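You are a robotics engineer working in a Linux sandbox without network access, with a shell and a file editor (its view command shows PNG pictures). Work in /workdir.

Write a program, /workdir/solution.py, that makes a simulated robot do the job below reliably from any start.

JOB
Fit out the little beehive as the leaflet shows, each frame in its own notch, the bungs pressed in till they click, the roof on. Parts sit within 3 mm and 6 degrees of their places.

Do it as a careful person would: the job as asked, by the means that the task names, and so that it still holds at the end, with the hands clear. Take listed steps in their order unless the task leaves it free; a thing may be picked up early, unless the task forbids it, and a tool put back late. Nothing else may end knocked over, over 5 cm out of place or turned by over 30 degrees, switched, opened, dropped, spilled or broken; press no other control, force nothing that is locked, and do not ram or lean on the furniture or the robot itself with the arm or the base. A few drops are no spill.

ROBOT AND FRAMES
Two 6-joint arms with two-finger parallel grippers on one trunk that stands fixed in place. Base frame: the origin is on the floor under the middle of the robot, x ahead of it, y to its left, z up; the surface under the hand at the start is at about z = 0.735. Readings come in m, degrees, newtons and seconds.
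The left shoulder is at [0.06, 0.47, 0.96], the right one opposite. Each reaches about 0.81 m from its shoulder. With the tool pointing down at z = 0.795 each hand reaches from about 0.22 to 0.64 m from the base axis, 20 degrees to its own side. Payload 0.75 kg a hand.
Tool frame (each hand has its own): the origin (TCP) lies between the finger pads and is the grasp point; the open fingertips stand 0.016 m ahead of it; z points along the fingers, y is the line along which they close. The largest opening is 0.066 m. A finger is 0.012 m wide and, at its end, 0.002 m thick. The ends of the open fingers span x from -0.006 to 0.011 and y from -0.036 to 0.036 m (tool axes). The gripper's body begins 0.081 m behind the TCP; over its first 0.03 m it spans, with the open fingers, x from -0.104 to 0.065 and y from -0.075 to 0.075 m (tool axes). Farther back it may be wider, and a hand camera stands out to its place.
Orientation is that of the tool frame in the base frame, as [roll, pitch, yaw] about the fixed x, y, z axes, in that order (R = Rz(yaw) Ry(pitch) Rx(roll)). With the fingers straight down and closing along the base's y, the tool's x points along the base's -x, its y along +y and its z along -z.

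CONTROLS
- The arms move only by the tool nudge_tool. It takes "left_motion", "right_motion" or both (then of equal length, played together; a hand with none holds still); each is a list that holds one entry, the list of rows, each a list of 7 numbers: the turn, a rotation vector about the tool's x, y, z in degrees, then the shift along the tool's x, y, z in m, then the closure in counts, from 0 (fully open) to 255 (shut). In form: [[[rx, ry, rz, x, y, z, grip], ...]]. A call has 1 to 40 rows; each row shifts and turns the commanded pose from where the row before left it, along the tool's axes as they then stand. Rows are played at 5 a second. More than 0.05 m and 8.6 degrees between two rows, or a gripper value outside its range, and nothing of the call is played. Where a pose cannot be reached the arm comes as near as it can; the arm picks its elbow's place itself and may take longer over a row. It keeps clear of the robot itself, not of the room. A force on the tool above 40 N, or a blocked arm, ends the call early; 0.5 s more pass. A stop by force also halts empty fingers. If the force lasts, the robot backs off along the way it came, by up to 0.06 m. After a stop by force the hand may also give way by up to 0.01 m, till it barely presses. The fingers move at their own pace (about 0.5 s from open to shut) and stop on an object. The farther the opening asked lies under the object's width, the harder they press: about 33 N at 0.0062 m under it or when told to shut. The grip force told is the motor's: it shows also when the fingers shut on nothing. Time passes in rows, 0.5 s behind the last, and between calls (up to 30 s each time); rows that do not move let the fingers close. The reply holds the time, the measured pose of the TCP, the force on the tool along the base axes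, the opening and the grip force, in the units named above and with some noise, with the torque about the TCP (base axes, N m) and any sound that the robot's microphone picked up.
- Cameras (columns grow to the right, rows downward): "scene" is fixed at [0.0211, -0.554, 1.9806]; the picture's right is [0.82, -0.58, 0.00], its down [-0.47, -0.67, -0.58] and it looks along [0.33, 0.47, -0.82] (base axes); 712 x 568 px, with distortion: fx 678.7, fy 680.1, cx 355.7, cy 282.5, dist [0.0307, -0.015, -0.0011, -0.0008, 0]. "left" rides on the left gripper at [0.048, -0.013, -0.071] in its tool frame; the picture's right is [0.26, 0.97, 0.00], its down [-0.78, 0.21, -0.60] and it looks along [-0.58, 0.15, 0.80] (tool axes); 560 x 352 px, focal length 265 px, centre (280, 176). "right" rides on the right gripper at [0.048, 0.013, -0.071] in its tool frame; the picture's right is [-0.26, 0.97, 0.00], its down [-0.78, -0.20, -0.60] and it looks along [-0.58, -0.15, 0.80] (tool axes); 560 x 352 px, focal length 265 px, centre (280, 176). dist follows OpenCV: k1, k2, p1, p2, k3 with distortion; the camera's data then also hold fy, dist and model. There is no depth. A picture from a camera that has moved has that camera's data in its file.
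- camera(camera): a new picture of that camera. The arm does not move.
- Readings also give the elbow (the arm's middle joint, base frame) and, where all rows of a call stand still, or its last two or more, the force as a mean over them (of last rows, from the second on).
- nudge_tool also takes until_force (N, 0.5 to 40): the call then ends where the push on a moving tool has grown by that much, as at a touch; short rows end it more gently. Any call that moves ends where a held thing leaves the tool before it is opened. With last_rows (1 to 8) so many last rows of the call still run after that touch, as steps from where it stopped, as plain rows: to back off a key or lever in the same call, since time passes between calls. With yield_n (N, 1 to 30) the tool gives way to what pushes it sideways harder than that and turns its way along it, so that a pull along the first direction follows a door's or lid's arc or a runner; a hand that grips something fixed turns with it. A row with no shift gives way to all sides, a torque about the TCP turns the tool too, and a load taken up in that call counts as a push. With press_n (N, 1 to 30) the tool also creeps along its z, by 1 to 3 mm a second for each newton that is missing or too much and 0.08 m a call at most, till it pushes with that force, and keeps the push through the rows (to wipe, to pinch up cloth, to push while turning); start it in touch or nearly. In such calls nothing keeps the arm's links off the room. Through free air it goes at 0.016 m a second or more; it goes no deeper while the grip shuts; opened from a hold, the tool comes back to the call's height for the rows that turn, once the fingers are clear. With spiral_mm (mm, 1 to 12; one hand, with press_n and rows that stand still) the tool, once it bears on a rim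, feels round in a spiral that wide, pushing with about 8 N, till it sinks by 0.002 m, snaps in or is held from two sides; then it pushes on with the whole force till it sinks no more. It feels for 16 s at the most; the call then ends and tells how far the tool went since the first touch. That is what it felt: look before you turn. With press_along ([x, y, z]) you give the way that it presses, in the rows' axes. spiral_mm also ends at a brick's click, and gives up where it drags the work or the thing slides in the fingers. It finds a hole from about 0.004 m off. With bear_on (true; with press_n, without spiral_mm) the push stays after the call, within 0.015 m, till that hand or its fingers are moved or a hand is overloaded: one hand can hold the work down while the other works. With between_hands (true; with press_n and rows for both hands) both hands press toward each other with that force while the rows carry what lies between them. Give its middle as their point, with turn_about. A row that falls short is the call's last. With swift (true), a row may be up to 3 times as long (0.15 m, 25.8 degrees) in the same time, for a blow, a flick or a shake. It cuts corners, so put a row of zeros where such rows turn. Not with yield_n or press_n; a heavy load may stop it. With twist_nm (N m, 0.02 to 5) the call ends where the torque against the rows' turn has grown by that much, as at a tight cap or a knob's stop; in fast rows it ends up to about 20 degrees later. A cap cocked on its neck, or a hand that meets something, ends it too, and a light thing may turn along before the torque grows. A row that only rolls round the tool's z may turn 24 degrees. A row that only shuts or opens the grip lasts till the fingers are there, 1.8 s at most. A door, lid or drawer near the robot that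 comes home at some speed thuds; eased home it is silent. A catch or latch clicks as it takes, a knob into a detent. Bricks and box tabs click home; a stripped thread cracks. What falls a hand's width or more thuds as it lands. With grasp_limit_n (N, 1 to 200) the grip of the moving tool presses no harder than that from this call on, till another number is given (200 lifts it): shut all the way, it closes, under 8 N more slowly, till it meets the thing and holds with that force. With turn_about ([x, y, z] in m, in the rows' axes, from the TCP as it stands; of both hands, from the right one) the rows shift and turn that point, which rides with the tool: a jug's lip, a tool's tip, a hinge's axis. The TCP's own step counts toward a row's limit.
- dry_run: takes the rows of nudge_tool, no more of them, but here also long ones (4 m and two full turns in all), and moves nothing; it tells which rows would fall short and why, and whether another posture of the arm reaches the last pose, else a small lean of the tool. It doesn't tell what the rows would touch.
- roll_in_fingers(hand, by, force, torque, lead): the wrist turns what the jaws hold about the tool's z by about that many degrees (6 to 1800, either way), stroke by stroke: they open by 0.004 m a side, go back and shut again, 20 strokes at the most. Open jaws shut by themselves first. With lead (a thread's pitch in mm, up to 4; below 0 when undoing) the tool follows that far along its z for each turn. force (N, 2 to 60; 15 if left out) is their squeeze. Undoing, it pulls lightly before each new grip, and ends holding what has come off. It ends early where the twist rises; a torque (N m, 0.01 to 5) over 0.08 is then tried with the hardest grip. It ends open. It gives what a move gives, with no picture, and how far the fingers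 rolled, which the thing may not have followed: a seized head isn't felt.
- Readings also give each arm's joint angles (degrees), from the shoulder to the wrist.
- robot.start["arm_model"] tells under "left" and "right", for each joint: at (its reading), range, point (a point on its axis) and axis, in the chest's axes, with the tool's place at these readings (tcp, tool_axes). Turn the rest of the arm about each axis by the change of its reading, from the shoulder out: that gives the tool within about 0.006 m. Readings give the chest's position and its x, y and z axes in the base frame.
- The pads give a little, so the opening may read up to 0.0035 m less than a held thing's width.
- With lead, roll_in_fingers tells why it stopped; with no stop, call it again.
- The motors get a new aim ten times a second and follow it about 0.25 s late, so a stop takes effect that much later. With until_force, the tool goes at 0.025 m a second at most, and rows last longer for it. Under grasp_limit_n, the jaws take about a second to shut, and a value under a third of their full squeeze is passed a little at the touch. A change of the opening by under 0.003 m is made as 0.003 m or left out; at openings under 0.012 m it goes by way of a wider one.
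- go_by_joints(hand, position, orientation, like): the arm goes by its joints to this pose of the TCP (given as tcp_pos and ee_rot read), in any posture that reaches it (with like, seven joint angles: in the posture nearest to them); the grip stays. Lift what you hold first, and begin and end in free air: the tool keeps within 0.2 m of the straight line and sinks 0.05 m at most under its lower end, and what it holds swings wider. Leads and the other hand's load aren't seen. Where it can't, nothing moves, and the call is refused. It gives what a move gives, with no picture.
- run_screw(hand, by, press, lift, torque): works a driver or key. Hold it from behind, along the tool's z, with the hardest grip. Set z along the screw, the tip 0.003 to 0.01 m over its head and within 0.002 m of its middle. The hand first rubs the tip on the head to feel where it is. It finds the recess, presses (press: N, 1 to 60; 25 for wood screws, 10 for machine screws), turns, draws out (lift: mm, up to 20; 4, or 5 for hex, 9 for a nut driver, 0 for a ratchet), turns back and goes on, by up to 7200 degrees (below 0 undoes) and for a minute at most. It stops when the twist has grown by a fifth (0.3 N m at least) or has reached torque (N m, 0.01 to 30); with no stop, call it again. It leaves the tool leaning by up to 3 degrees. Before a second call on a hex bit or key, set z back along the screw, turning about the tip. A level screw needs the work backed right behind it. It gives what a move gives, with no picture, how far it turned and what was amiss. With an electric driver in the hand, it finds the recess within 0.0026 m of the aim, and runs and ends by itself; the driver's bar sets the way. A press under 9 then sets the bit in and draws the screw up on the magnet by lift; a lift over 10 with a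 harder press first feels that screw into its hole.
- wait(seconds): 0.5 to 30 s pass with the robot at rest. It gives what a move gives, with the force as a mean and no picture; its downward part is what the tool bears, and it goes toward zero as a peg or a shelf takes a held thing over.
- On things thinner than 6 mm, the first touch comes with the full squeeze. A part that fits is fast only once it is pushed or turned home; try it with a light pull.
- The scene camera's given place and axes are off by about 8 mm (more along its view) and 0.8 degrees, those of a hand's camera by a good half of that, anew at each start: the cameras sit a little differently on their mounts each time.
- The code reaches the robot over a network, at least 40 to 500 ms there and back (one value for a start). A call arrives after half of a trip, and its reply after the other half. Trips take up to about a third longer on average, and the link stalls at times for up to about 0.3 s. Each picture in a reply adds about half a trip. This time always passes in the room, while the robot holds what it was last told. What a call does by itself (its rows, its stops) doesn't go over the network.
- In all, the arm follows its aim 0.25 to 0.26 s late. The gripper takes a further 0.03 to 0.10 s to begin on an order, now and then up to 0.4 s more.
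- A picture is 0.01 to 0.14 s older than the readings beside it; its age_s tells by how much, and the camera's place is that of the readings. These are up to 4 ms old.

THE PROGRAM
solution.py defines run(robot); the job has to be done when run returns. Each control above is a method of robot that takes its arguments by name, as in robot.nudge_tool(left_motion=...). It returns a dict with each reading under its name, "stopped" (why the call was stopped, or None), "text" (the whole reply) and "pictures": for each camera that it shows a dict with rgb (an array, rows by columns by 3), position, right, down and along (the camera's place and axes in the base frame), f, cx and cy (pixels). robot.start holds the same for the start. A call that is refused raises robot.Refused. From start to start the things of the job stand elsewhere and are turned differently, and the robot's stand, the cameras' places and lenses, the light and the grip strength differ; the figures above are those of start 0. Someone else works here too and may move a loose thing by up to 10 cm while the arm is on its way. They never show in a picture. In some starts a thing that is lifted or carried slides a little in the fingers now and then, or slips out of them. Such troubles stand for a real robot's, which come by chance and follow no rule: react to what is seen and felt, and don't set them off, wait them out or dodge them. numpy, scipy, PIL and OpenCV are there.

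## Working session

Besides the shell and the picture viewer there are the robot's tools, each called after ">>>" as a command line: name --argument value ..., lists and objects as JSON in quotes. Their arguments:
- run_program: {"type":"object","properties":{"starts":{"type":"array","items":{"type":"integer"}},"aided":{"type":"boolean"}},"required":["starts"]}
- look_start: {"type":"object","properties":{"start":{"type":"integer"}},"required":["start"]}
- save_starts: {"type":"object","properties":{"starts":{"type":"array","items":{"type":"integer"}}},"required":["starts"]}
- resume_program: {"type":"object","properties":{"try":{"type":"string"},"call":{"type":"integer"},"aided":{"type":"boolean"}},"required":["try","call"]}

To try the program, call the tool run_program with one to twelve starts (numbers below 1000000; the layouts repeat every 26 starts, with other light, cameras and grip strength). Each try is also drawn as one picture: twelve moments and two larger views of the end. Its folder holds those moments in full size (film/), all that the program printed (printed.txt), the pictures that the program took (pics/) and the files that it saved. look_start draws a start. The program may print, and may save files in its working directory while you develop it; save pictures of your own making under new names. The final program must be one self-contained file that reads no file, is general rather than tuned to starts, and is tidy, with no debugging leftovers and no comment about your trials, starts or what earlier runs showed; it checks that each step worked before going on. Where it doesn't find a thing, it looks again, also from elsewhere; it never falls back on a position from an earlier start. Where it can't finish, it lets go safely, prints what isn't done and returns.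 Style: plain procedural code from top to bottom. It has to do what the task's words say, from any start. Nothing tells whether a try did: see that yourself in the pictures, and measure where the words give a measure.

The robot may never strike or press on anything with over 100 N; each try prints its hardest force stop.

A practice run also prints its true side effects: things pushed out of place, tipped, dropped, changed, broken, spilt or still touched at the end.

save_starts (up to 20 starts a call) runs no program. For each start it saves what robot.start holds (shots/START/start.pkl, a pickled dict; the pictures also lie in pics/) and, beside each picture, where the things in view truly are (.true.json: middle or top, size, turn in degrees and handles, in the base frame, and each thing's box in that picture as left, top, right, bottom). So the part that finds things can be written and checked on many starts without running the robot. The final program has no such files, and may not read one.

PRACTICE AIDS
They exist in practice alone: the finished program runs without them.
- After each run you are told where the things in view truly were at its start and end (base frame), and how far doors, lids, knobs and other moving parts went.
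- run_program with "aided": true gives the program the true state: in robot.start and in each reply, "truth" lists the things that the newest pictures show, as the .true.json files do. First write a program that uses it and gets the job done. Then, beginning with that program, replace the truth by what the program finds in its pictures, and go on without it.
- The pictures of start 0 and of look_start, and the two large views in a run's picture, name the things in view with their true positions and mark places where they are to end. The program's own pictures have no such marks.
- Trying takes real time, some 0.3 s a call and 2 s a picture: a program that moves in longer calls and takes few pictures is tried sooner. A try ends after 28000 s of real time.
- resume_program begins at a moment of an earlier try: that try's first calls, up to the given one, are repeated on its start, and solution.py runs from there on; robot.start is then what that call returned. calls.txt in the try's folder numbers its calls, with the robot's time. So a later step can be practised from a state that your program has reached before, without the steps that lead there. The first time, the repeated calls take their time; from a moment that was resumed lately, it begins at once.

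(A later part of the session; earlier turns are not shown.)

View /workdir/v/m.png

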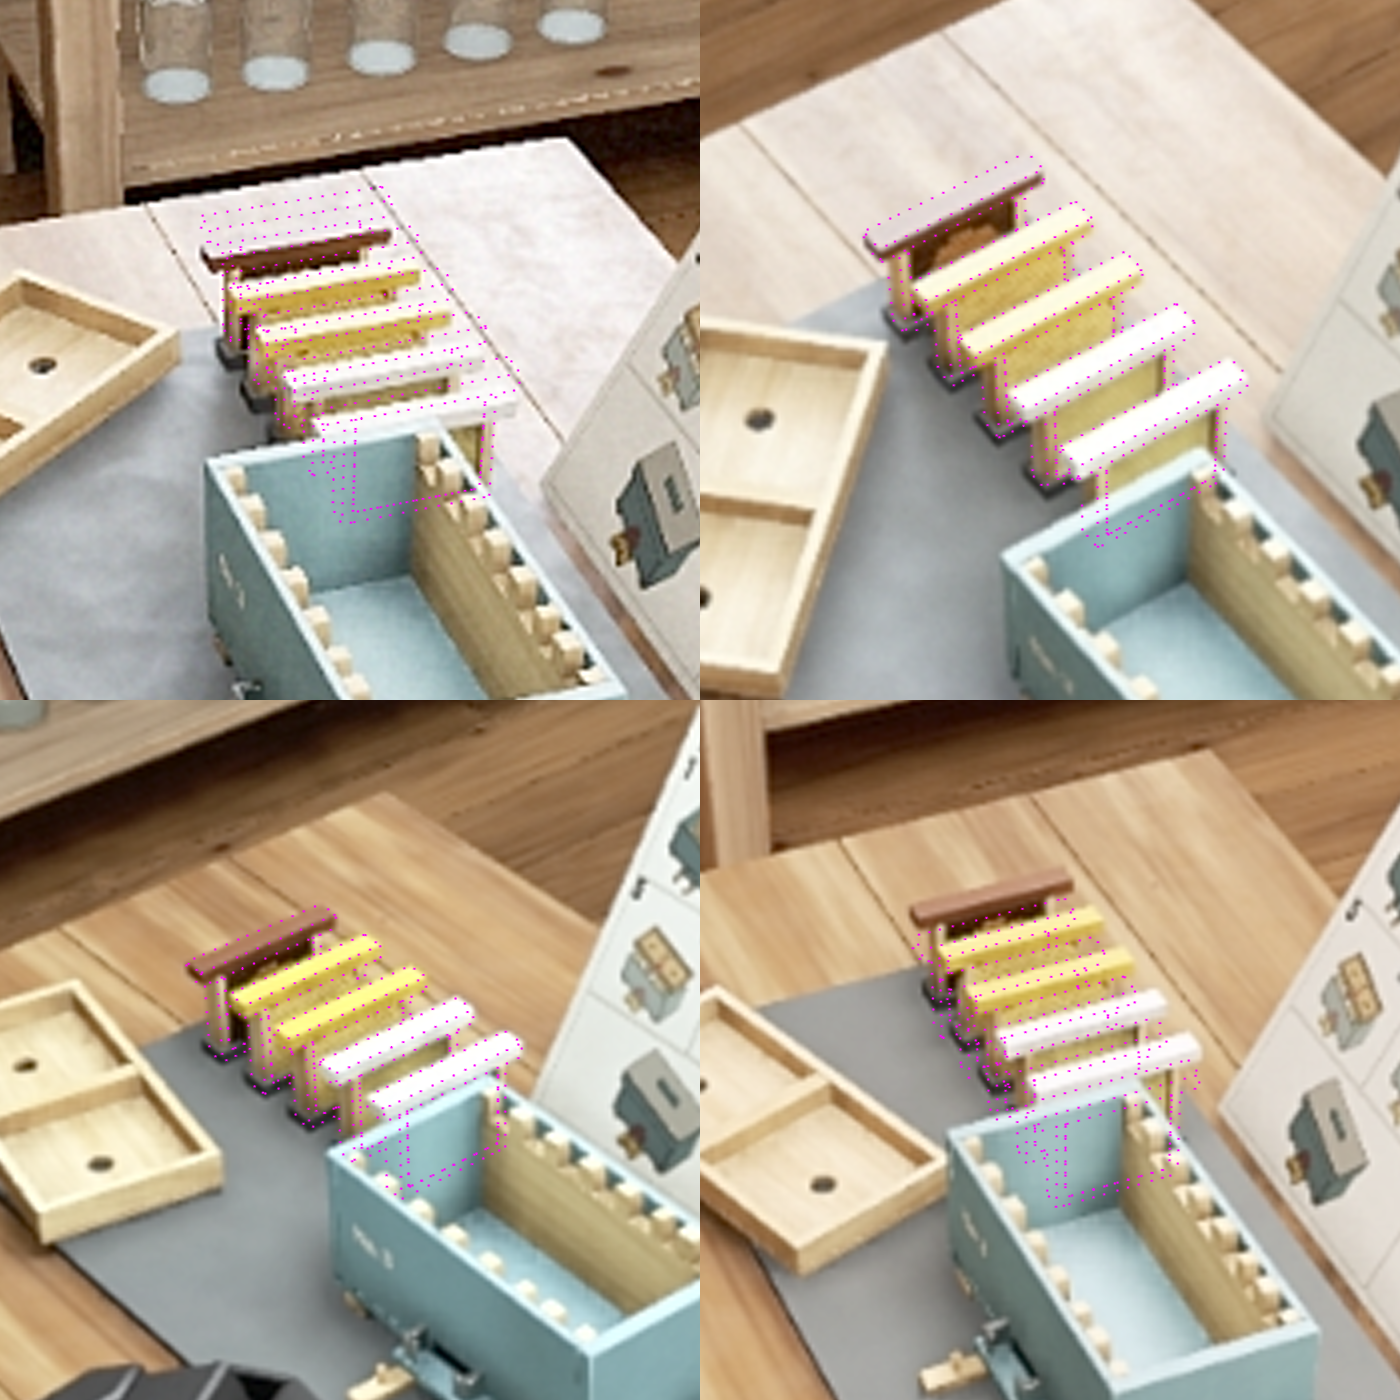

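```bash
cd /workdir && ls && wc -l src/* && cat mk.sh && cat src/g_find.py
```

```text
bundle.py
core.py
dbg.py
dyn.py
dyn2.py
dyn3.py
ev.py
explore_head.py
fing.py
head2.py
head3.py
k0.py
kin.py
mk.sh
models.py
mont.py
pfit.py
pics
plot.py
runs
shots
show.py
solution.py
src
start0
t1.py
t10.py
t11.py
t12.py
t13.py
t14.py
t15.py
t16.py
t17.py
t18.py
t19.py
t2.py
t20.py
t21.py
t22.py
t23.py
t24.py
t25.py
t26.py
t27.py
t28.py
t3.py
t30.py
t31.py
t32.py
t33.py
t34.py
t35.py
t36.py
t37.py
t38.py
t4.py
t40.py
t41.py
t42.py
t43.py
t44.py
t45.py
t46.py
t47.py
t48.py
t49.py
t5.py
t50.py
t51.py
t52.py
t53.py
t54.py
t55.py
t56.py
t57.py
t58.py
t59.py
t6.py
t60.py
t61.py
t62.py
t63.py
t64.py
t65.py
t66.py
t67.py
t68.py
t69.py
t7.py
t70.py
t8.py
t9.py
tr.py
truth.py
v
vis.py
vw.py
x1.py
x10.py
x11.py
x12.py
x13.py
x13a.py
x2.py
x3.py
x4.py
x5.py
x6.py
x7.py
x8.py
x9.py
xr.py
zoom.py
   87 src/a_geo.py
  156 src/b_models.py
  167 src/c_vision.py
  169 src/d_arm.py
  134 src/e_space.py
  153 src/f_look.py
  295 src/g_find.py
  223 src/h_plan.py
  316 src/i_move.py
  142 src/j_job.py
 1842 total
#!/bin/bash
# mk.sh [extra run file]: concatenates src parts
cd /workdir
cat src/[a-y]_*.py > core.py
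if [ -n "$1" ]; then cat core.py dbg.py "$@" > solution.py; else cat core.py src/z_run.py > solution.py; fi
python3 -c "import ast;ast.parse(open('solution.py').read())"
# ---------------------------------------------------------------- finding the parts

# Hue, how far it may be off, least and most saturation.
TINTS = {'red': (3, 13, 0.38, 1), 'yellow': (52, 11, 0.25, 1), 'brown': (17, 15, 0.22, 1), 'green': (122, 38, 0.14, 1),
         'teal': (183, 43, 0.05, 1), 'wood': (43, 19, 0.04, 0.8), 'white': (0, 180, 0, 0.16), 'metal': (0, 180, 0, 0.26),
         'black': (0, 180, 0, 0.3)}
FRAMES = ('honey', 'foundation', 'brood')
UPRIGHT, ON_FACE, ON_SIDE, ON_HEAD = np.eye(3), turn(1, 90), turn(0, 90), turn(0, 180)
# The ways in which a part can lie, each with the turn about the upright after which it looks the same.
RESTS = {'block': [(UPRIGHT, 180), (ON_FACE, 360), (ON_SIDE, 360), (ON_HEAD, 180)],
         'landing': [(UPRIGHT, 360)],
         'bung': [(UPRIGHT, 1), (ON_FACE, 360), (ON_HEAD, 1)],
         'crown': [(UPRIGHT, 180)], 'roof': [(UPRIGHT, 180)],
         **{kind: [(UPRIGHT, 180)] + [(turn(0, tilt), 360) for tilt in (90, 20, 43, 66, 108)] for kind in (*FRAMES, 'excluder', 'feeder')}}


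def corners_of(kind):
    return np.vstack([corners for _, corners in SOLIDS[kind]]) / 1000


def middle_of(kind):
    return MODELS[kind]['outline'].mean(0)


def resting(kind, R, spots):
    """Poses of a part that is turned by R and lies with its middle over these spots of the ground."""
    offset = -R @ middle_of(kind)
    offset[2] = -(corners_of(kind) @ R[2]).min()
    return pose(R, spots + offset)


def ground(places, *but):
    """The highest points of the standing things over these places."""
    spots, eye = np.c_[places[:, :2], np.full(len(places), 0.6)], np.array([0.5, 0, 60])
    shares = [free_share(model_of(name), apply(inverse(things[name]['pose']), [eye])[0], apply(inverse(things[name]['pose']), spots))
              for name in standing('clutter', *but)]
    return np.c_[places[:, :2], 60 - 59.4 * np.min(shares, 0)]


def spots_around(centre, reach, gap, *but):
    """Spots of the ground within both arms' field, and those right under the centre, where a part may have been caught."""
    x, y = np.meshgrid(np.arange(0.19, 0.78, gap), np.arange(-0.64, 0.64, gap))
    near = np.hypot(x - centre[0], y - centre[1]) < reach
    spots = ground(np.c_[x[near], y[near]], *but)
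    under = list(itertools.product((-0.004, 0, 0.004), (-0.004, 0, 0.004), np.arange(0.015, BOARD_TOP - centre[2], -0.005)))
    spots = np.vstack([spots, centre + np.reshape(under, (-1, 3))])
    return spots[spots[:, 2] < BOARD_TOP + 0.15]


def in_sight(picture, points):
    local = apply(picture['view'], points)
    return (local[..., 2] > 0.02) & ~pixel_values(picture['hidden'], project(picture, local), True)


def tinted(picture, tint, points):
    """Which of the points show in this colour; where the picture is very bright, it may be washed out."""
    usual, span, least, most = TINTS[tint]
    hue, saturation, value = np.moveaxis(pixel_values(picture['hsv'], project(picture, apply(picture['view'], points)), -1), -1, 0)
    saturation = np.minimum(saturation / np.clip((275 - value) / 60, 0.4, 1), 1)
    return (np.abs((hue - usual + 180) % 360 - 180) <= span) & (saturation >= least) & (saturation <= most)


def core_of(kind, T):
    """Points inside the part's first solid."""
    corners = SOLIDS[kind][0][1]
    return apply(T, (corners.min(0) + np.ptp(corners, axis=0) * list(itertools.product((0.2, 0.5, 0.8), repeat=3))) / 1000)


def tint_share(pictures, kind, T, blinds):
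    """How much of the part's first solid shows in its colour."""
    tint, points = SOLIDS[kind][0][0], core_of(kind, T)
    hits = [tinted(picture, tint, points)[in_sight(picture, points) & unscreened(inverse(picture['view'])[:3, 3], points, blinds)]
            for picture in pictures]
    return sum(map(np.sum, hits)) / max(sum(map(len, hits)), 1)


def guesses(picture, kind, rest, period, spots):
    """Poses of a part that rests in this way over these spots, as the picture's colours and edges suggest, with their scores."""
    tint, corners = SOLIDS[kind][0]
    propped = 0.006 * Z * (0.01 < abs(rest[2, 2]) < 0.99)
    spots, model, found = spots[in_sight(picture, spots + Z * middle_of(kind)[2])] + propped, MODELS[kind], []
    for yaw in np.arange(0, period, min(15, 0.9 / np.ptp(corners_of(kind), axis=0).max())):
        poses = resting(kind, turn(2, yaw) @ rest, spots)
        poses = poses[tinted(picture, tint, apply(poses, [corners.mean(0) / 1000])[:, 0])]
        if len(poses):
            index = shown(picture, model, poses[len(poses) // 2], in_view=False)
            poses = poses[np.argsort(-rough_scores(picture, model, poses, index[::len(index) // 16 + 1], 3))[:150]]
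            found += zip(rough_scores(picture, model, poses, index, 2), poses)
    return distinct(found, 4)


def distinct(scored, count):
    kept = []
    for score, T in sorted(scored, key=lambda one: -one[0])[:600]:
        if len(kept) < count and all(np.linalg.norm(T[:3, 3] - other[:3, 3]) > 0.012 or np.trace(T[:3, :3].T @ other[:3, :3]) < 2.8
                                     for _, other in kept):
            kept.append((score, T))
    return kept


def note_fit(name, fit):
    """Notes where a part lies, not sunk into what it lies on."""
    points = apply(fit['pose'], model_of(name)['points'])
    sunk = min(room_around(points[None], 0, standing('table', 'board'))[0], 0)
    over = np.abs(points.mean(0) - things['hive']['pose'][:3, 3])[:2].max() < 0.13
    things[name]['on hive'] = bool(over and points[:, 2].min() > BOARD_TOP + 0.008)
    things[name].update(pose=shift(-sunk * Z) @ fit['pose'], doubt=fit['doubt'], last=fit['pose'][:3, 3], searches=0)


def lying_fits(name, pictures, spots, count, keep):
    """Fits of a part that lies somewhere over these spots, in its colour and in no other thing's place, the best first."""
    kind, blinds, starts, fits = things[name]['kind'], screens(name), [], []
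    for rest, period in RESTS[kind]:
        found = [guess for picture in pictures for guess in guesses(picture, kind, rest, period, spots)]
        starts += distinct(found, count if rest is UPRIGHT else count // 2)
    for _, T in starts:
        views = [(picture, MODELS[kind], blinds) for picture in pictures if in_sight(picture, apply(T, corners_of(kind))).any()]
        fit = search(views, T, covariance([5, 5, 4], [8, 8, 12], shift(middle_of(kind)) @ pose(T[:3, :3].T)), 1 + 1000 * keep, keep)
        room = room_around(apply(fit['pose'], MODELS[kind]['points'])[None], 0, (name, 'clutter'))[0]
        buried = np.mean(room_around(core_of(kind, fit['pose'])[:, None], 0, (name, 'clutter')) < -0.001)
        if -0.006 < room < 0.006 and buried < 0.2 and tint_share(pictures, kind, fit['pose'], blinds) > 0.35:
            fits.append(fit)
    return sorted(fits, key=merit, reverse=True)


def spot_part(name, pictures, centre, reach):
    """Looks for a part in the pictures, within reach of centre, and tells whether it was found."""
    fits = lying_fits(name, pictures, spots_around(centre, reach, 0.006, name), 24, 0)
    if fits:
        middle = apply(fits[0]['pose'], [middle_of(things[name]['kind'])])[0]
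        fits += lying_fits(name, pictures, spots_around(middle, 0.02, 0.003, name), 4, 2)
    fits = [fit for fit in fits if fit['score'] > 0.55 and fit['count'] > 80]
    if fits:
        note_fit(name, max(fits, key=merit))
    note('spot', name, len(pictures), *([max(fits, key=merit)] if fits else ['NOT FOUND']))  #D
    return bool(fits)


def spot_held_frames(pictures):
    """Finds the frames and the excluder that stand in the holders of the parts board, and tells them apart by their colours."""
    board = things['board']['pose']
    stands = [('honey', 'frame holder', board @ shift([0.078, y, 0])) for y in 0.187 + 0.052 * np.arange(5)]
    stands.append(('excluder', 'excluder holder', board @ shift([-0.1, -0.185, 0])))
    for number, (_, holder, T) in enumerate(stands):
        put_thing('holder %d' % number, holder, T)
    found = []
    for usual, _, T in stands:
        blinds, options = screens() + [(MODELS[other], U) for other, _, U in stands if U is not T], {}
        for kind in FRAMES if usual in FRAMES else [usual]:
            fit = refine([(picture, MODELS[kind], blinds) for picture in pictures], T, T, covariance([2, 2, 1], 1.5), (5, 5, 3, 2, 2))
            options[kind] = 1 + tint_share(pictures, kind, T, blinds), fit
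        note('holder', *['%s %.2f %.2f' % (kind, share - 1, fit['score']) for kind, (share, fit) in options.items()])  #D
        if max(fit['score'] for _, fit in options.values()) > 0.5:
            found.append(options)
    names = missing()
    shares = [[options.get(things[name]['kind'], [0])[0] for name in names] for options in found]
    for row, column in zip(*linear_sum_assignment(np.reshape(shares, (-1, len(names))), maximize=True)):
        note_fit(names[column], found[row][things[names[column]]['kind']][1])


def free_hand(robot, hand):
    """Gets the other arm out of this one's way."""
    if not arms[OTHER[hand]]['held']:
        park(robot, OTHER[hand])


def seen_from(picture, points, blinds):
    eye = inverse(picture['view'])[:3, 3]
    seen = in_sight(picture, points) & (np.linalg.norm(points - eye, axis=1) < 0.42)
    seen[seen] = unscreened(eye, points[seen], blinds)
    return seen


def look_over(robot, points, pictures, count, distances=(0.24, 0.33)):
    """Adds pictures, from different sides, of those of the points that the pictures so far show least."""
    blinds, views = screens(), []
    for hand in HANDS:
        q = viewpoints(hand, points[random.integers(len(points), size=2500)], distances, (50, 85))
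        q = q[tool_pose(hand, q)[:, 2, 3] > BOARD_TOP + 0.125][:200]
        for one in q[room_around(*arm_points(hand, q, OPEN)) > 0.02][:120]:
            picture = dict(arms[hand]['open view'], view=inverse(tool_pose(hand, one) @ arms[hand]['camera']))
            views.append((hand, one, seen_from(picture, points, blinds), inverse(picture['view'])[:3, 3]))
    if not views:
        return pictures
    wanted, chosen = 0.3 ** sum((seen_from(picture, points, blinds) for picture in pictures if 'q' in picture), np.zeros(len(points))), []
    seen, eyes = (np.array([view[k] for view in views]) for k in (2, 3))
    worth = np.array([1 - np.abs(q - arms[hand]['q']).sum() / 3000 for hand, q, _, _ in views])
    for _ in range(count):
        best = np.argmax(seen @ wanted * worth)
        chosen.append(views[best][:2])
        wanted, worth = wanted * 0.3 ** seen[best], worth * np.clip(np.linalg.norm(eyes - eyes[best], axis=1) / 0.15, 0.4, 1)
    for hand, q in sorted(chosen, key=lambda view: (view[0], view[1][5])):
        free_hand(robot, hand)
        arms[hand]['grip'] = OPEN
        travel(robot, hand, q)
        pictures = pictures + [photograph(robot, hand)]
    return pictures


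def missing():
    order = ('roof', 'feeder', 'crown', *FRAMES, 'excluder', 'landing', 'block', 'bung')
    return sorted((name for name, thing in things.items() if thing['pose'] is None), key=lambda name: order.index(things[name]['kind']))


def survey(robot, picture):
    """Looks over the whole table and finds the parts."""
    centre = things['hive']['pose'][:3, 3] - 0.1 * X
    spots = spots_around(centre, 0.52, 0.03)
    spots = spots[spots[:, 2] < BOARD_TOP + 0.005]
    pictures = look_over(robot, spots + 0.02 * Z, [picture], 8)
    spot_held_frames(pictures)
    for count in (0, 4, 4):
        if missing():
            pictures = look_over(robot, spots + 0.01 * Z, pictures, count)
        for name in missing():
            spot_part(name, pictures, centre, 1)
    del things['clutter']


def look_for(robot, name):
    """Looks for a part anew, near its last place first, and tells whether it was found."""
    centre, pictures = things[name].get('last', things['hive']['pose'][:3, 3]), []
    for reach, count in ((0.14, 2), (0.14, 2), (0.3, 4), (1, 8)):
        spots = spots_around(centre, reach, reach ** 0.5 / 25)
        pictures = look_over(robot, spots + 0.015 * Z, pictures, count)
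        if spot_part(name, pictures, centre, reach):
            return True
    return False


def sight(picture, name):
    """Fits a standing thing to one more picture."""
    thing = things[name]
    doubt = thing.get('doubt', 0) + covariance(1.2, 0.8, shift(middle_of(thing['kind'])))
    return search([(picture, model_of(name), screens(name))], thing['pose'], doubt, 500, 2)


def notice_changes(picture):
    """Forgets the places of the parts that the picture should show but does not, and tells whether there are any."""
    known = len(standing())
    for name in standing():
        if 'last' in things[name] and not things[name]['on hive'] and np.linalg.norm(apply(picture['view'], [things[name]['pose'][:3, 3]])) < 0.4:
            whole = len(shown(picture, model_of(name), things[name]['pose'], in_view=False))
            if len(shown(picture, model_of(name), things[name]['pose'], screens(name))) > max(25, 0.6 * whole):
                if sight(picture, name)['score'] < 0.35:
                    note('GONE', name, sight(picture, name))  #D
                    things[name]['pose'] = None
    return len(standing()) < known


def follow_hive(picture):
    """Notes where the hive has got to if it was pushed, and sets the picture's view right by it."""
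    T = things['hive']['pose']
    views, wobble = [(picture, MODELS['hive'], screens('hive'))], covariance(0.8, 0.2, inverse(picture['view'] @ T))
    for mm, degrees, tries in ((2, 1, 500), (50, 12, 40000)):
        push = covariance([mm, mm, 0], [0, 0, degrees])
        fit = search(views, T, push + wobble, tries)
        note('hive', mm, 'score %.2f n %d' % (fit['score'], fit['count']), inverse(T) @ fit['pose'])  #D
        if fit['count'] < 150:
            return
        if fit['score'] > 0.55:
            moved = T @ as_pose(push @ np.linalg.solve(push + wobble, as_step(inverse(T) @ fit['pose'])))
            if np.abs(apply(moved - T, corners_of('hive'))).max() > 0.0012:
                note('HIVE MOVED', inverse(T) @ moved)  #D
                for name in standing():
                    if name == 'hive' or things[name].get('on hive'):
                        things[name]['pose'] = moved @ inverse(T) @ things[name]['pose']
            picture['view'] = picture['view'] @ fit['pose'] @ inverse(things['hive']['pose'])
            return


def confirm(robot, name):
    """Makes sure of a part's place, and of those of its neighbours."""
    thing = things[name]
    if thing['pose'] is not None:
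        points = [apply(things[one]['pose'], model_of(one)['points'] + 4 * model_of(one)['outward'])
                  for one in [name] + ['hive'] * thing['on hive']]
        points = np.vstack([some[::len(some) // 60 + 1] for some in points])
        for picture in look_over(robot, points, [], 1, (0.17, 0.26)):
            if thing['on hive']:
                follow_hive(picture)
            fit = sight(picture, name)
            note('confirm', name, fit)  #D
            if fit['score'] > 0.45 and fit['strain'] < 30:
                note_fit(name, fit)
                notice_changes(picture)
            else:
                thing['pose'] = None
    for other in missing():
        searches = things[other].get('searches', 0)
        if searches < (3 if other == name else 1) and not look_for(robot, other):
            things[other]['searches'] = searches + 1
    if thing['pose'] is None:
        raise Trouble('the %s was not found' % name)
```

```bash
cd /workdir && cat src/j_job.py && cat src/f_look.py
```

```text
# ---------------------------------------------------------------- the job

def is_home(name, home):
    """Whether a part sits in its place; for a bung, whether it stands in its hole. No part can sink below its seat."""
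    kind = things[name]['kind']
    offsets = inverse(berth_pose(home)) @ things[name]['pose'] @ likenesses(kind, 1)
    miss = apply(offsets[0], [middle_of(kind)])[0] - middle_of(kind)
    aside, angle = np.hypot(*miss[:2]), apart(np.eye(4), offsets)[1].min()
    if np.linalg.norm(miss) < 0.02: note('MISS', name, miss * 1000, angle)  #D
    if kind == 'bung':
        return aside < 0.004 and abs(miss[2]) < 0.01 and angle < 20
    return np.hypot(aside, 0.85 * max(miss[2], 0)) < (0.0025 if kind in ('crown', 'roof') else 0.003) and miss[2] > -0.007 and angle < 5


def holder():
    return next((hand for hand, arm in arms.items() if arm['held']), None)


def handiest(hand, places):
    """The place that suits the present grip best, or None if it allows none of them."""
    costs = [way_in(hand, place)[0] for place in places]
    return places[np.argmin(costs)] if np.isfinite(costs).any() else None


def set_down(robot, hand, planned, home):
    """Puts the held part in the planned place if its grip allows, or else finds another place or another grip for it."""
    name = arms[hand]['held']
    place = (planned and handiest(hand, [planned])) or handiest(hand, [home]) or handiest(hand, spare_places(name))
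    if place:
        put(robot, hand, place)
    elif not hand_over(robot, hand, home):
        lay_aside(robot, hand)


def lay_aside(robot, hand):
    """Lowers the held part onto a free spot of the table, in whatever way the grip allows, and lets it go."""
    name = arms[hand]['held']
    place = handiest(hand, table_places(name, True))
    if place is None:
        raise Trouble('the %s cannot be put down with this grip' % name)
    put(robot, hand, place)


def recover(robot):
    """After a step that went wrong: notes a part that has slipped out, and draws the hands back from what they are near."""
    note_readings(robot.wait(seconds=1))
    for hand in sorted(HANDS, key=lambda hand: hand == holder()):
        arm, name = arms[hand], arms[hand]['held']
        if name:
            T = tool_pose(hand) @ things[name]['in tool']
            things[name].update(pose=T, last=T[:3, 3])
            if arm['width'] < 0.003:
                print('The %s slipped out of the fingers.' % name)
                things[name]['pose'] = arm['held'] = None
        for _ in range(7):
            if clearance(hand, arm['q'][None])[0] > 0.012:
                break
            if joint_room(joints_for(hand, shift(0.02 * Z) @ tool_pose(hand))) > 0:
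                lift(robot, hand, 0.02)
            else:
                follow(robot, hand, eased(arm['q'], raised(hand, arm['q'], 0.02), hand), True)


def persist(robot, step, tries):
    """Repeats a step till it tells that its work is done, with a recovery after each trouble."""
    troubled = False
    for _ in range(tries):
        try:
            if troubled:
                recover(robot)
            troubled = False
            if step():
                return True
        except (Trouble, robot.Refused) as trouble:
            print('Trying again: %s.' % trouble)
            note('TROUBLE', trouble)  #D
            troubled = True
    return False


def advance(robot, name, home):
    """Makes the next move with a part, and tells whether the part is seen to be in its place."""
    planned = None
    if not holder():
        confirm(robot, name)
        if things[name]['on hive'] and not is_home(name, home):
            confirm(robot, name)
        if is_home(name, home):
            return things[name]['kind'] != 'bung' or press_home(robot, name, home)
        move = plan_move(name, home)
        planned = move['place']
        take(robot, name, **move)
    set_down(robot, holder(), planned, home)
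    return False


def get_ready(robot):
    for hand in HANDS:
        park(robot, hand)
    picture = find_hive(robot)
    for hand in HANDS:
        calibrate_arm(robot, hand)
        park(robot, hand)
    for name, kind, _ in sum(leaflet(), []):
        put_thing(name, kind, None)
    survey(robot, picture)
    return True


def withdraw(robot):
    """Lays aside what a hand still holds and takes both hands clear."""
    if holder():
        recover(robot)
    if holder():
        lay_aside(robot, holder())
    for hand in HANDS:
        park(robot, hand)
    return True


def do_step(robot, parts, left):
    """Fits the parts of one step; one that gives too much trouble waits till the others are out of its way."""
    for name, _, home in 3 * parts:
        if name in left and not holder():
            if persist(robot, lambda: advance(robot, name, home), 10):
                left.remove(name)
                checkpoint()  #D
            else:
                persist(robot, lambda: withdraw(robot), 3)
    return not any(name in left for name, _, _ in parts)


def run(robot):
    start_arms(robot)
    left = [name for name, _, _ in sum(leaflet(), [])]
    if persist(robot, lambda: get_ready(robot), 3):
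        checkpoint()  #D
        for parts in leaflet():
            if not do_step(robot, parts, left):
                break
    persist(robot, lambda: withdraw(robot), 3)
    print('Not done: %s.' % ', '.join(left) if left else 'The hive is fitted out.')
# ---------------------------------------------------------------- looking, and calibrating on the hive

BOARD_TOP, BOARD_THICKNESS = 0.744, 0.009
FAULTS = np.r_[1, 1, 1, 3, 2, 3, spread([18, 18, 6], 0.7), spread(1.5, 0.3)]
scene = {}


def photograph(robot, camera):
    picture = develop(robot.camera(camera=camera)['pictures'][camera])
    if camera in arms:
        arm = arms[camera]
        note_pose(camera, inverse(arm['given_camera'] @ picture['view']))
        picture.update(q=arm['q'], width=arm['width'])
        place_picture(picture, camera)
    else:
        picture['view'] = scene.get('view', picture['view'])
    for hand, arm in arms.items():
        if hand != camera and (arm['held'] or camera == 'scene'):
            picture['hidden'] |= mask_of(picture, finger_solids(arm['width']) + HAND_BODY, tool_pose(hand))
    return picture


def place_picture(picture, hand):
    tool = tool_pose(hand, picture['q'])
    picture['view'] = inverse(tool @ arms[hand]['camera'])
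    picture['hidden'] = mask_of(picture, finger_solids(picture['width']), tool)


def screens(*but):
    """What may stand in the way of a look."""
    held = [(model_of(arm['held']), tool_pose(hand) @ things[arm['held']]['in tool'])
            for hand, arm in arms.items() if arm['held'] not in (None, *but)]
    return held + [(model_of(name), things[name]['pose']) for name in standing('table', 'board', 'stand', 'clutter', *but)]


def viewpoints(hand, target, distances, elevations, count=2500):
    """Joint angles from which the hand's camera looks past the fingers at the target."""
    azimuth, roll = random.uniform(-180, 180, (2, count))
    sight = turn(2, azimuth) @ turn(1, 90 + random.uniform(*elevations, count)) @ turn(2, roll)
    camera = pose(sight @ turn(0, -17), target - sight[:, :, 2] * random.uniform(*distances, (count, 1)))
    q = joints_for(hand, camera @ inverse(arms[hand]['camera']))
    return q[(joint_room(q) > 8) & (np.abs(q[:, 3]) < 110)]


def sets_level(T, height):
    return pose(turn(2, np.degrees(np.arctan2(T[1, 0] - T[0, 1], T[0, 0] + T[1, 1]))), [T[0, 3], T[1, 3], height])


def find_hive(robot):
    """Finds the hive in the scene camera's picture. From here on, all places are reckoned from it."""
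    for _ in range(3):
        picture = photograph(robot, 'scene')
        x, y, yaw = (v.ravel() for v in np.meshgrid(np.arange(0.4, 0.7, 0.007), np.arange(-0.3, 0.3, 0.007), np.arange(-16, 17, 4)))
        poses = pose(turn(2, yaw), np.c_[x, y, np.full(len(x), BOARD_TOP)])
        scores = rough_scores(picture, MODELS['hive'], poses, shown(picture, MODELS['hive'], poses[len(poses) // 2]), 2)
        fits = []
        for start in poses[np.argsort(-scores)[:12]]:
            doubt = covariance([10, 10, 1], [0.2, 0.2, 3]) + covariance(8, 0.6, inverse(picture['view'] @ start))
            fits.append((refine([(picture, MODELS['hive'], ())], start, start, doubt, (5, 4, 3, 2, 2)), start, doubt))
        fit, start, doubt = max(fits, key=lambda one: one[0]['score'])
        if fit['score'] > 0.4:
            break
    else:
        raise Trouble('the hive was not found')
    views = [(picture, MODELS['hive'], ()), (picture, MODELS['board'], [(MODELS['hive'], fit['pose'])])]
    seen = refine(views, fit['pose'], start, doubt, (5, 4, 3, 2, 2))['pose']
    hive = sets_level(seen, BOARD_TOP)
    scene['view'] = picture['view'] = picture['view'] @ seen @ inverse(hive)
    for name in ('hive', 'board', 'table', 'clutter'):
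        put_thing(name, name, hive)
    put_thing('leaflet', 'leaflet', hive @ pose(turn(1, 32), [0.17, 0, -BOARD_THICKNESS]))
    return picture


def calibrate_camera(hand, pictures):
    """Finds the camera's true place on the hand from the outlines of the fingers."""
    views, given = [], arms[hand]['given_camera']
    for picture in pictures:
        model = build_model(finger_solids(picture['width']), gap=0.5)
        tips = (model['stuff'] == 'wedge') & (model['points'][:, 2] > -0.036)
        model.update({key: value[tips] for key, value in model.items() if len(value) == len(tips)}, smooth=tips[tips])
        views.append((dict(picture, view=np.eye(4), hidden=np.zeros_like(picture['hidden'])), model, ()))
    fit = search(views, inverse(given), covariance(3.5, 0.3, given), 6000, 8)
    arms[hand]['camera'] = inverse(fit['pose'])
    return fit['score'] > 0.6


def hive_in_camera(hand, q, faults):
    """Gives the arm these faults, in units of their usual size; returns where its camera would see the hive."""
    arm, values = arms[hand], faults * FAULTS
    arm.update(offsets=values[:6], base=shift(shoulder(hand)) @ as_pose(values[6:12]) @ shift(-shoulder(hand)),
               flange=as_pose(values[12:]))
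    return inverse(tool_pose(hand, q) @ arm['camera']) @ things['hive']['pose']


def fit_faults(hand, sightings):
    """The arm's faults that explain the sightings of the hive best, their covariance, and each sighting's misfit."""
    faults = np.zeros(len(FAULTS))
    for round_ in range(7):
        information, pull, misfits = np.eye(len(faults)), -faults, []
        for q, seen, doubt in sightings:
            jacobian = derivative(lambda values: hive_in_camera(hand, q, values), faults)
            miss, weight = as_step(inverse(hive_in_camera(hand, q, faults)) @ seen), np.linalg.inv(doubt)
            misfits.append(miss @ weight @ miss)
            weight = weight / (1 + misfits[-1] / 20 * (round_ > 2))
            information, pull = information + jacobian.T @ weight @ jacobian, pull + jacobian.T @ weight @ miss
        faults = faults + np.linalg.solve(information, pull)
    return faults, np.linalg.inv(information), np.array(misfits)


def telling_views(hand, count):
    """Views of the hive that together tell most about the arm's faults, in a handy order."""
    candidates = viewpoints(hand, apply(things['hive']['pose'], [[-0.02, 0, 0.08]])[0], (0.2, 0.3), (35, 80))
    candidates = candidates[clearance(hand, candidates, OPEN) > 0.04][:60]
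    rows = [derivative(lambda values: hive_in_camera(hand, q, values), np.zeros(len(FAULTS))) / spread(0.4, 0.15)[:, None]
            for q in candidates]
    hive_in_camera(hand, arms[hand]['q'], np.zeros(len(FAULTS)))
    information, chosen = np.eye(len(FAULTS)), []
    for _ in range(count):
        chosen.append(np.argmax([np.linalg.slogdet(information + row.T @ row)[1] for row in rows]))
        information = information + rows[chosen[-1]].T @ rows[chosen[-1]]
    return sorted(candidates[chosen], key=lambda q: q[5])


def calibrate_arm(robot, hand):
    """Looks at the hive from several sides and works out how the arm and its camera differ from their readings."""
    pictures = []
    for count in (6, 4, 4):
        for q, width in zip(telling_views(hand, count), (OPEN, 0.045, 0.025, 0.035, 0.055, OPEN)):
            arms[hand]['grip'] = width
            travel(robot, hand, q)
            pictures.append(photograph(robot, hand))
        arms[hand]['grip'] = OPEN
        if not calibrate_camera(hand, pictures):
            continue
        sightings, (faults, doubt, misfits) = [], fit_faults(hand, [])
        for picture in pictures + pictures[:2]:
            jacobian = derivative(lambda values: hive_in_camera(hand, picture['q'], values), faults)
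            noise = covariance(0.2, 0.04, inverse(hive_in_camera(hand, picture['q'], faults)))
            place_picture(picture, hand)
            if not any(q is picture['q'] for q, _, _ in sightings):
                fit = search([(picture, MODELS['hive'], ())], things['hive']['pose'], jacobian @ doubt @ jacobian.T + 25 * noise, 8000)
                if fit['score'] > 0.55:
                    sightings.append((picture['q'], picture['view'] @ fit['pose'], fit['doubt'] + noise))
                    faults, doubt, misfits = fit_faults(hand, sightings)
        hive_in_camera(hand, arms[hand]['q'], faults)
        note('misfits', hand, misfits)  #D
        if (misfits < 30).sum() >= 5:
            arms[hand]['open view'] = pictures[0]
            return put_thing('stand', 'stand', arms[hand]['base'])
    raise Trouble('the %s arm could not be calibrated' % hand)
```

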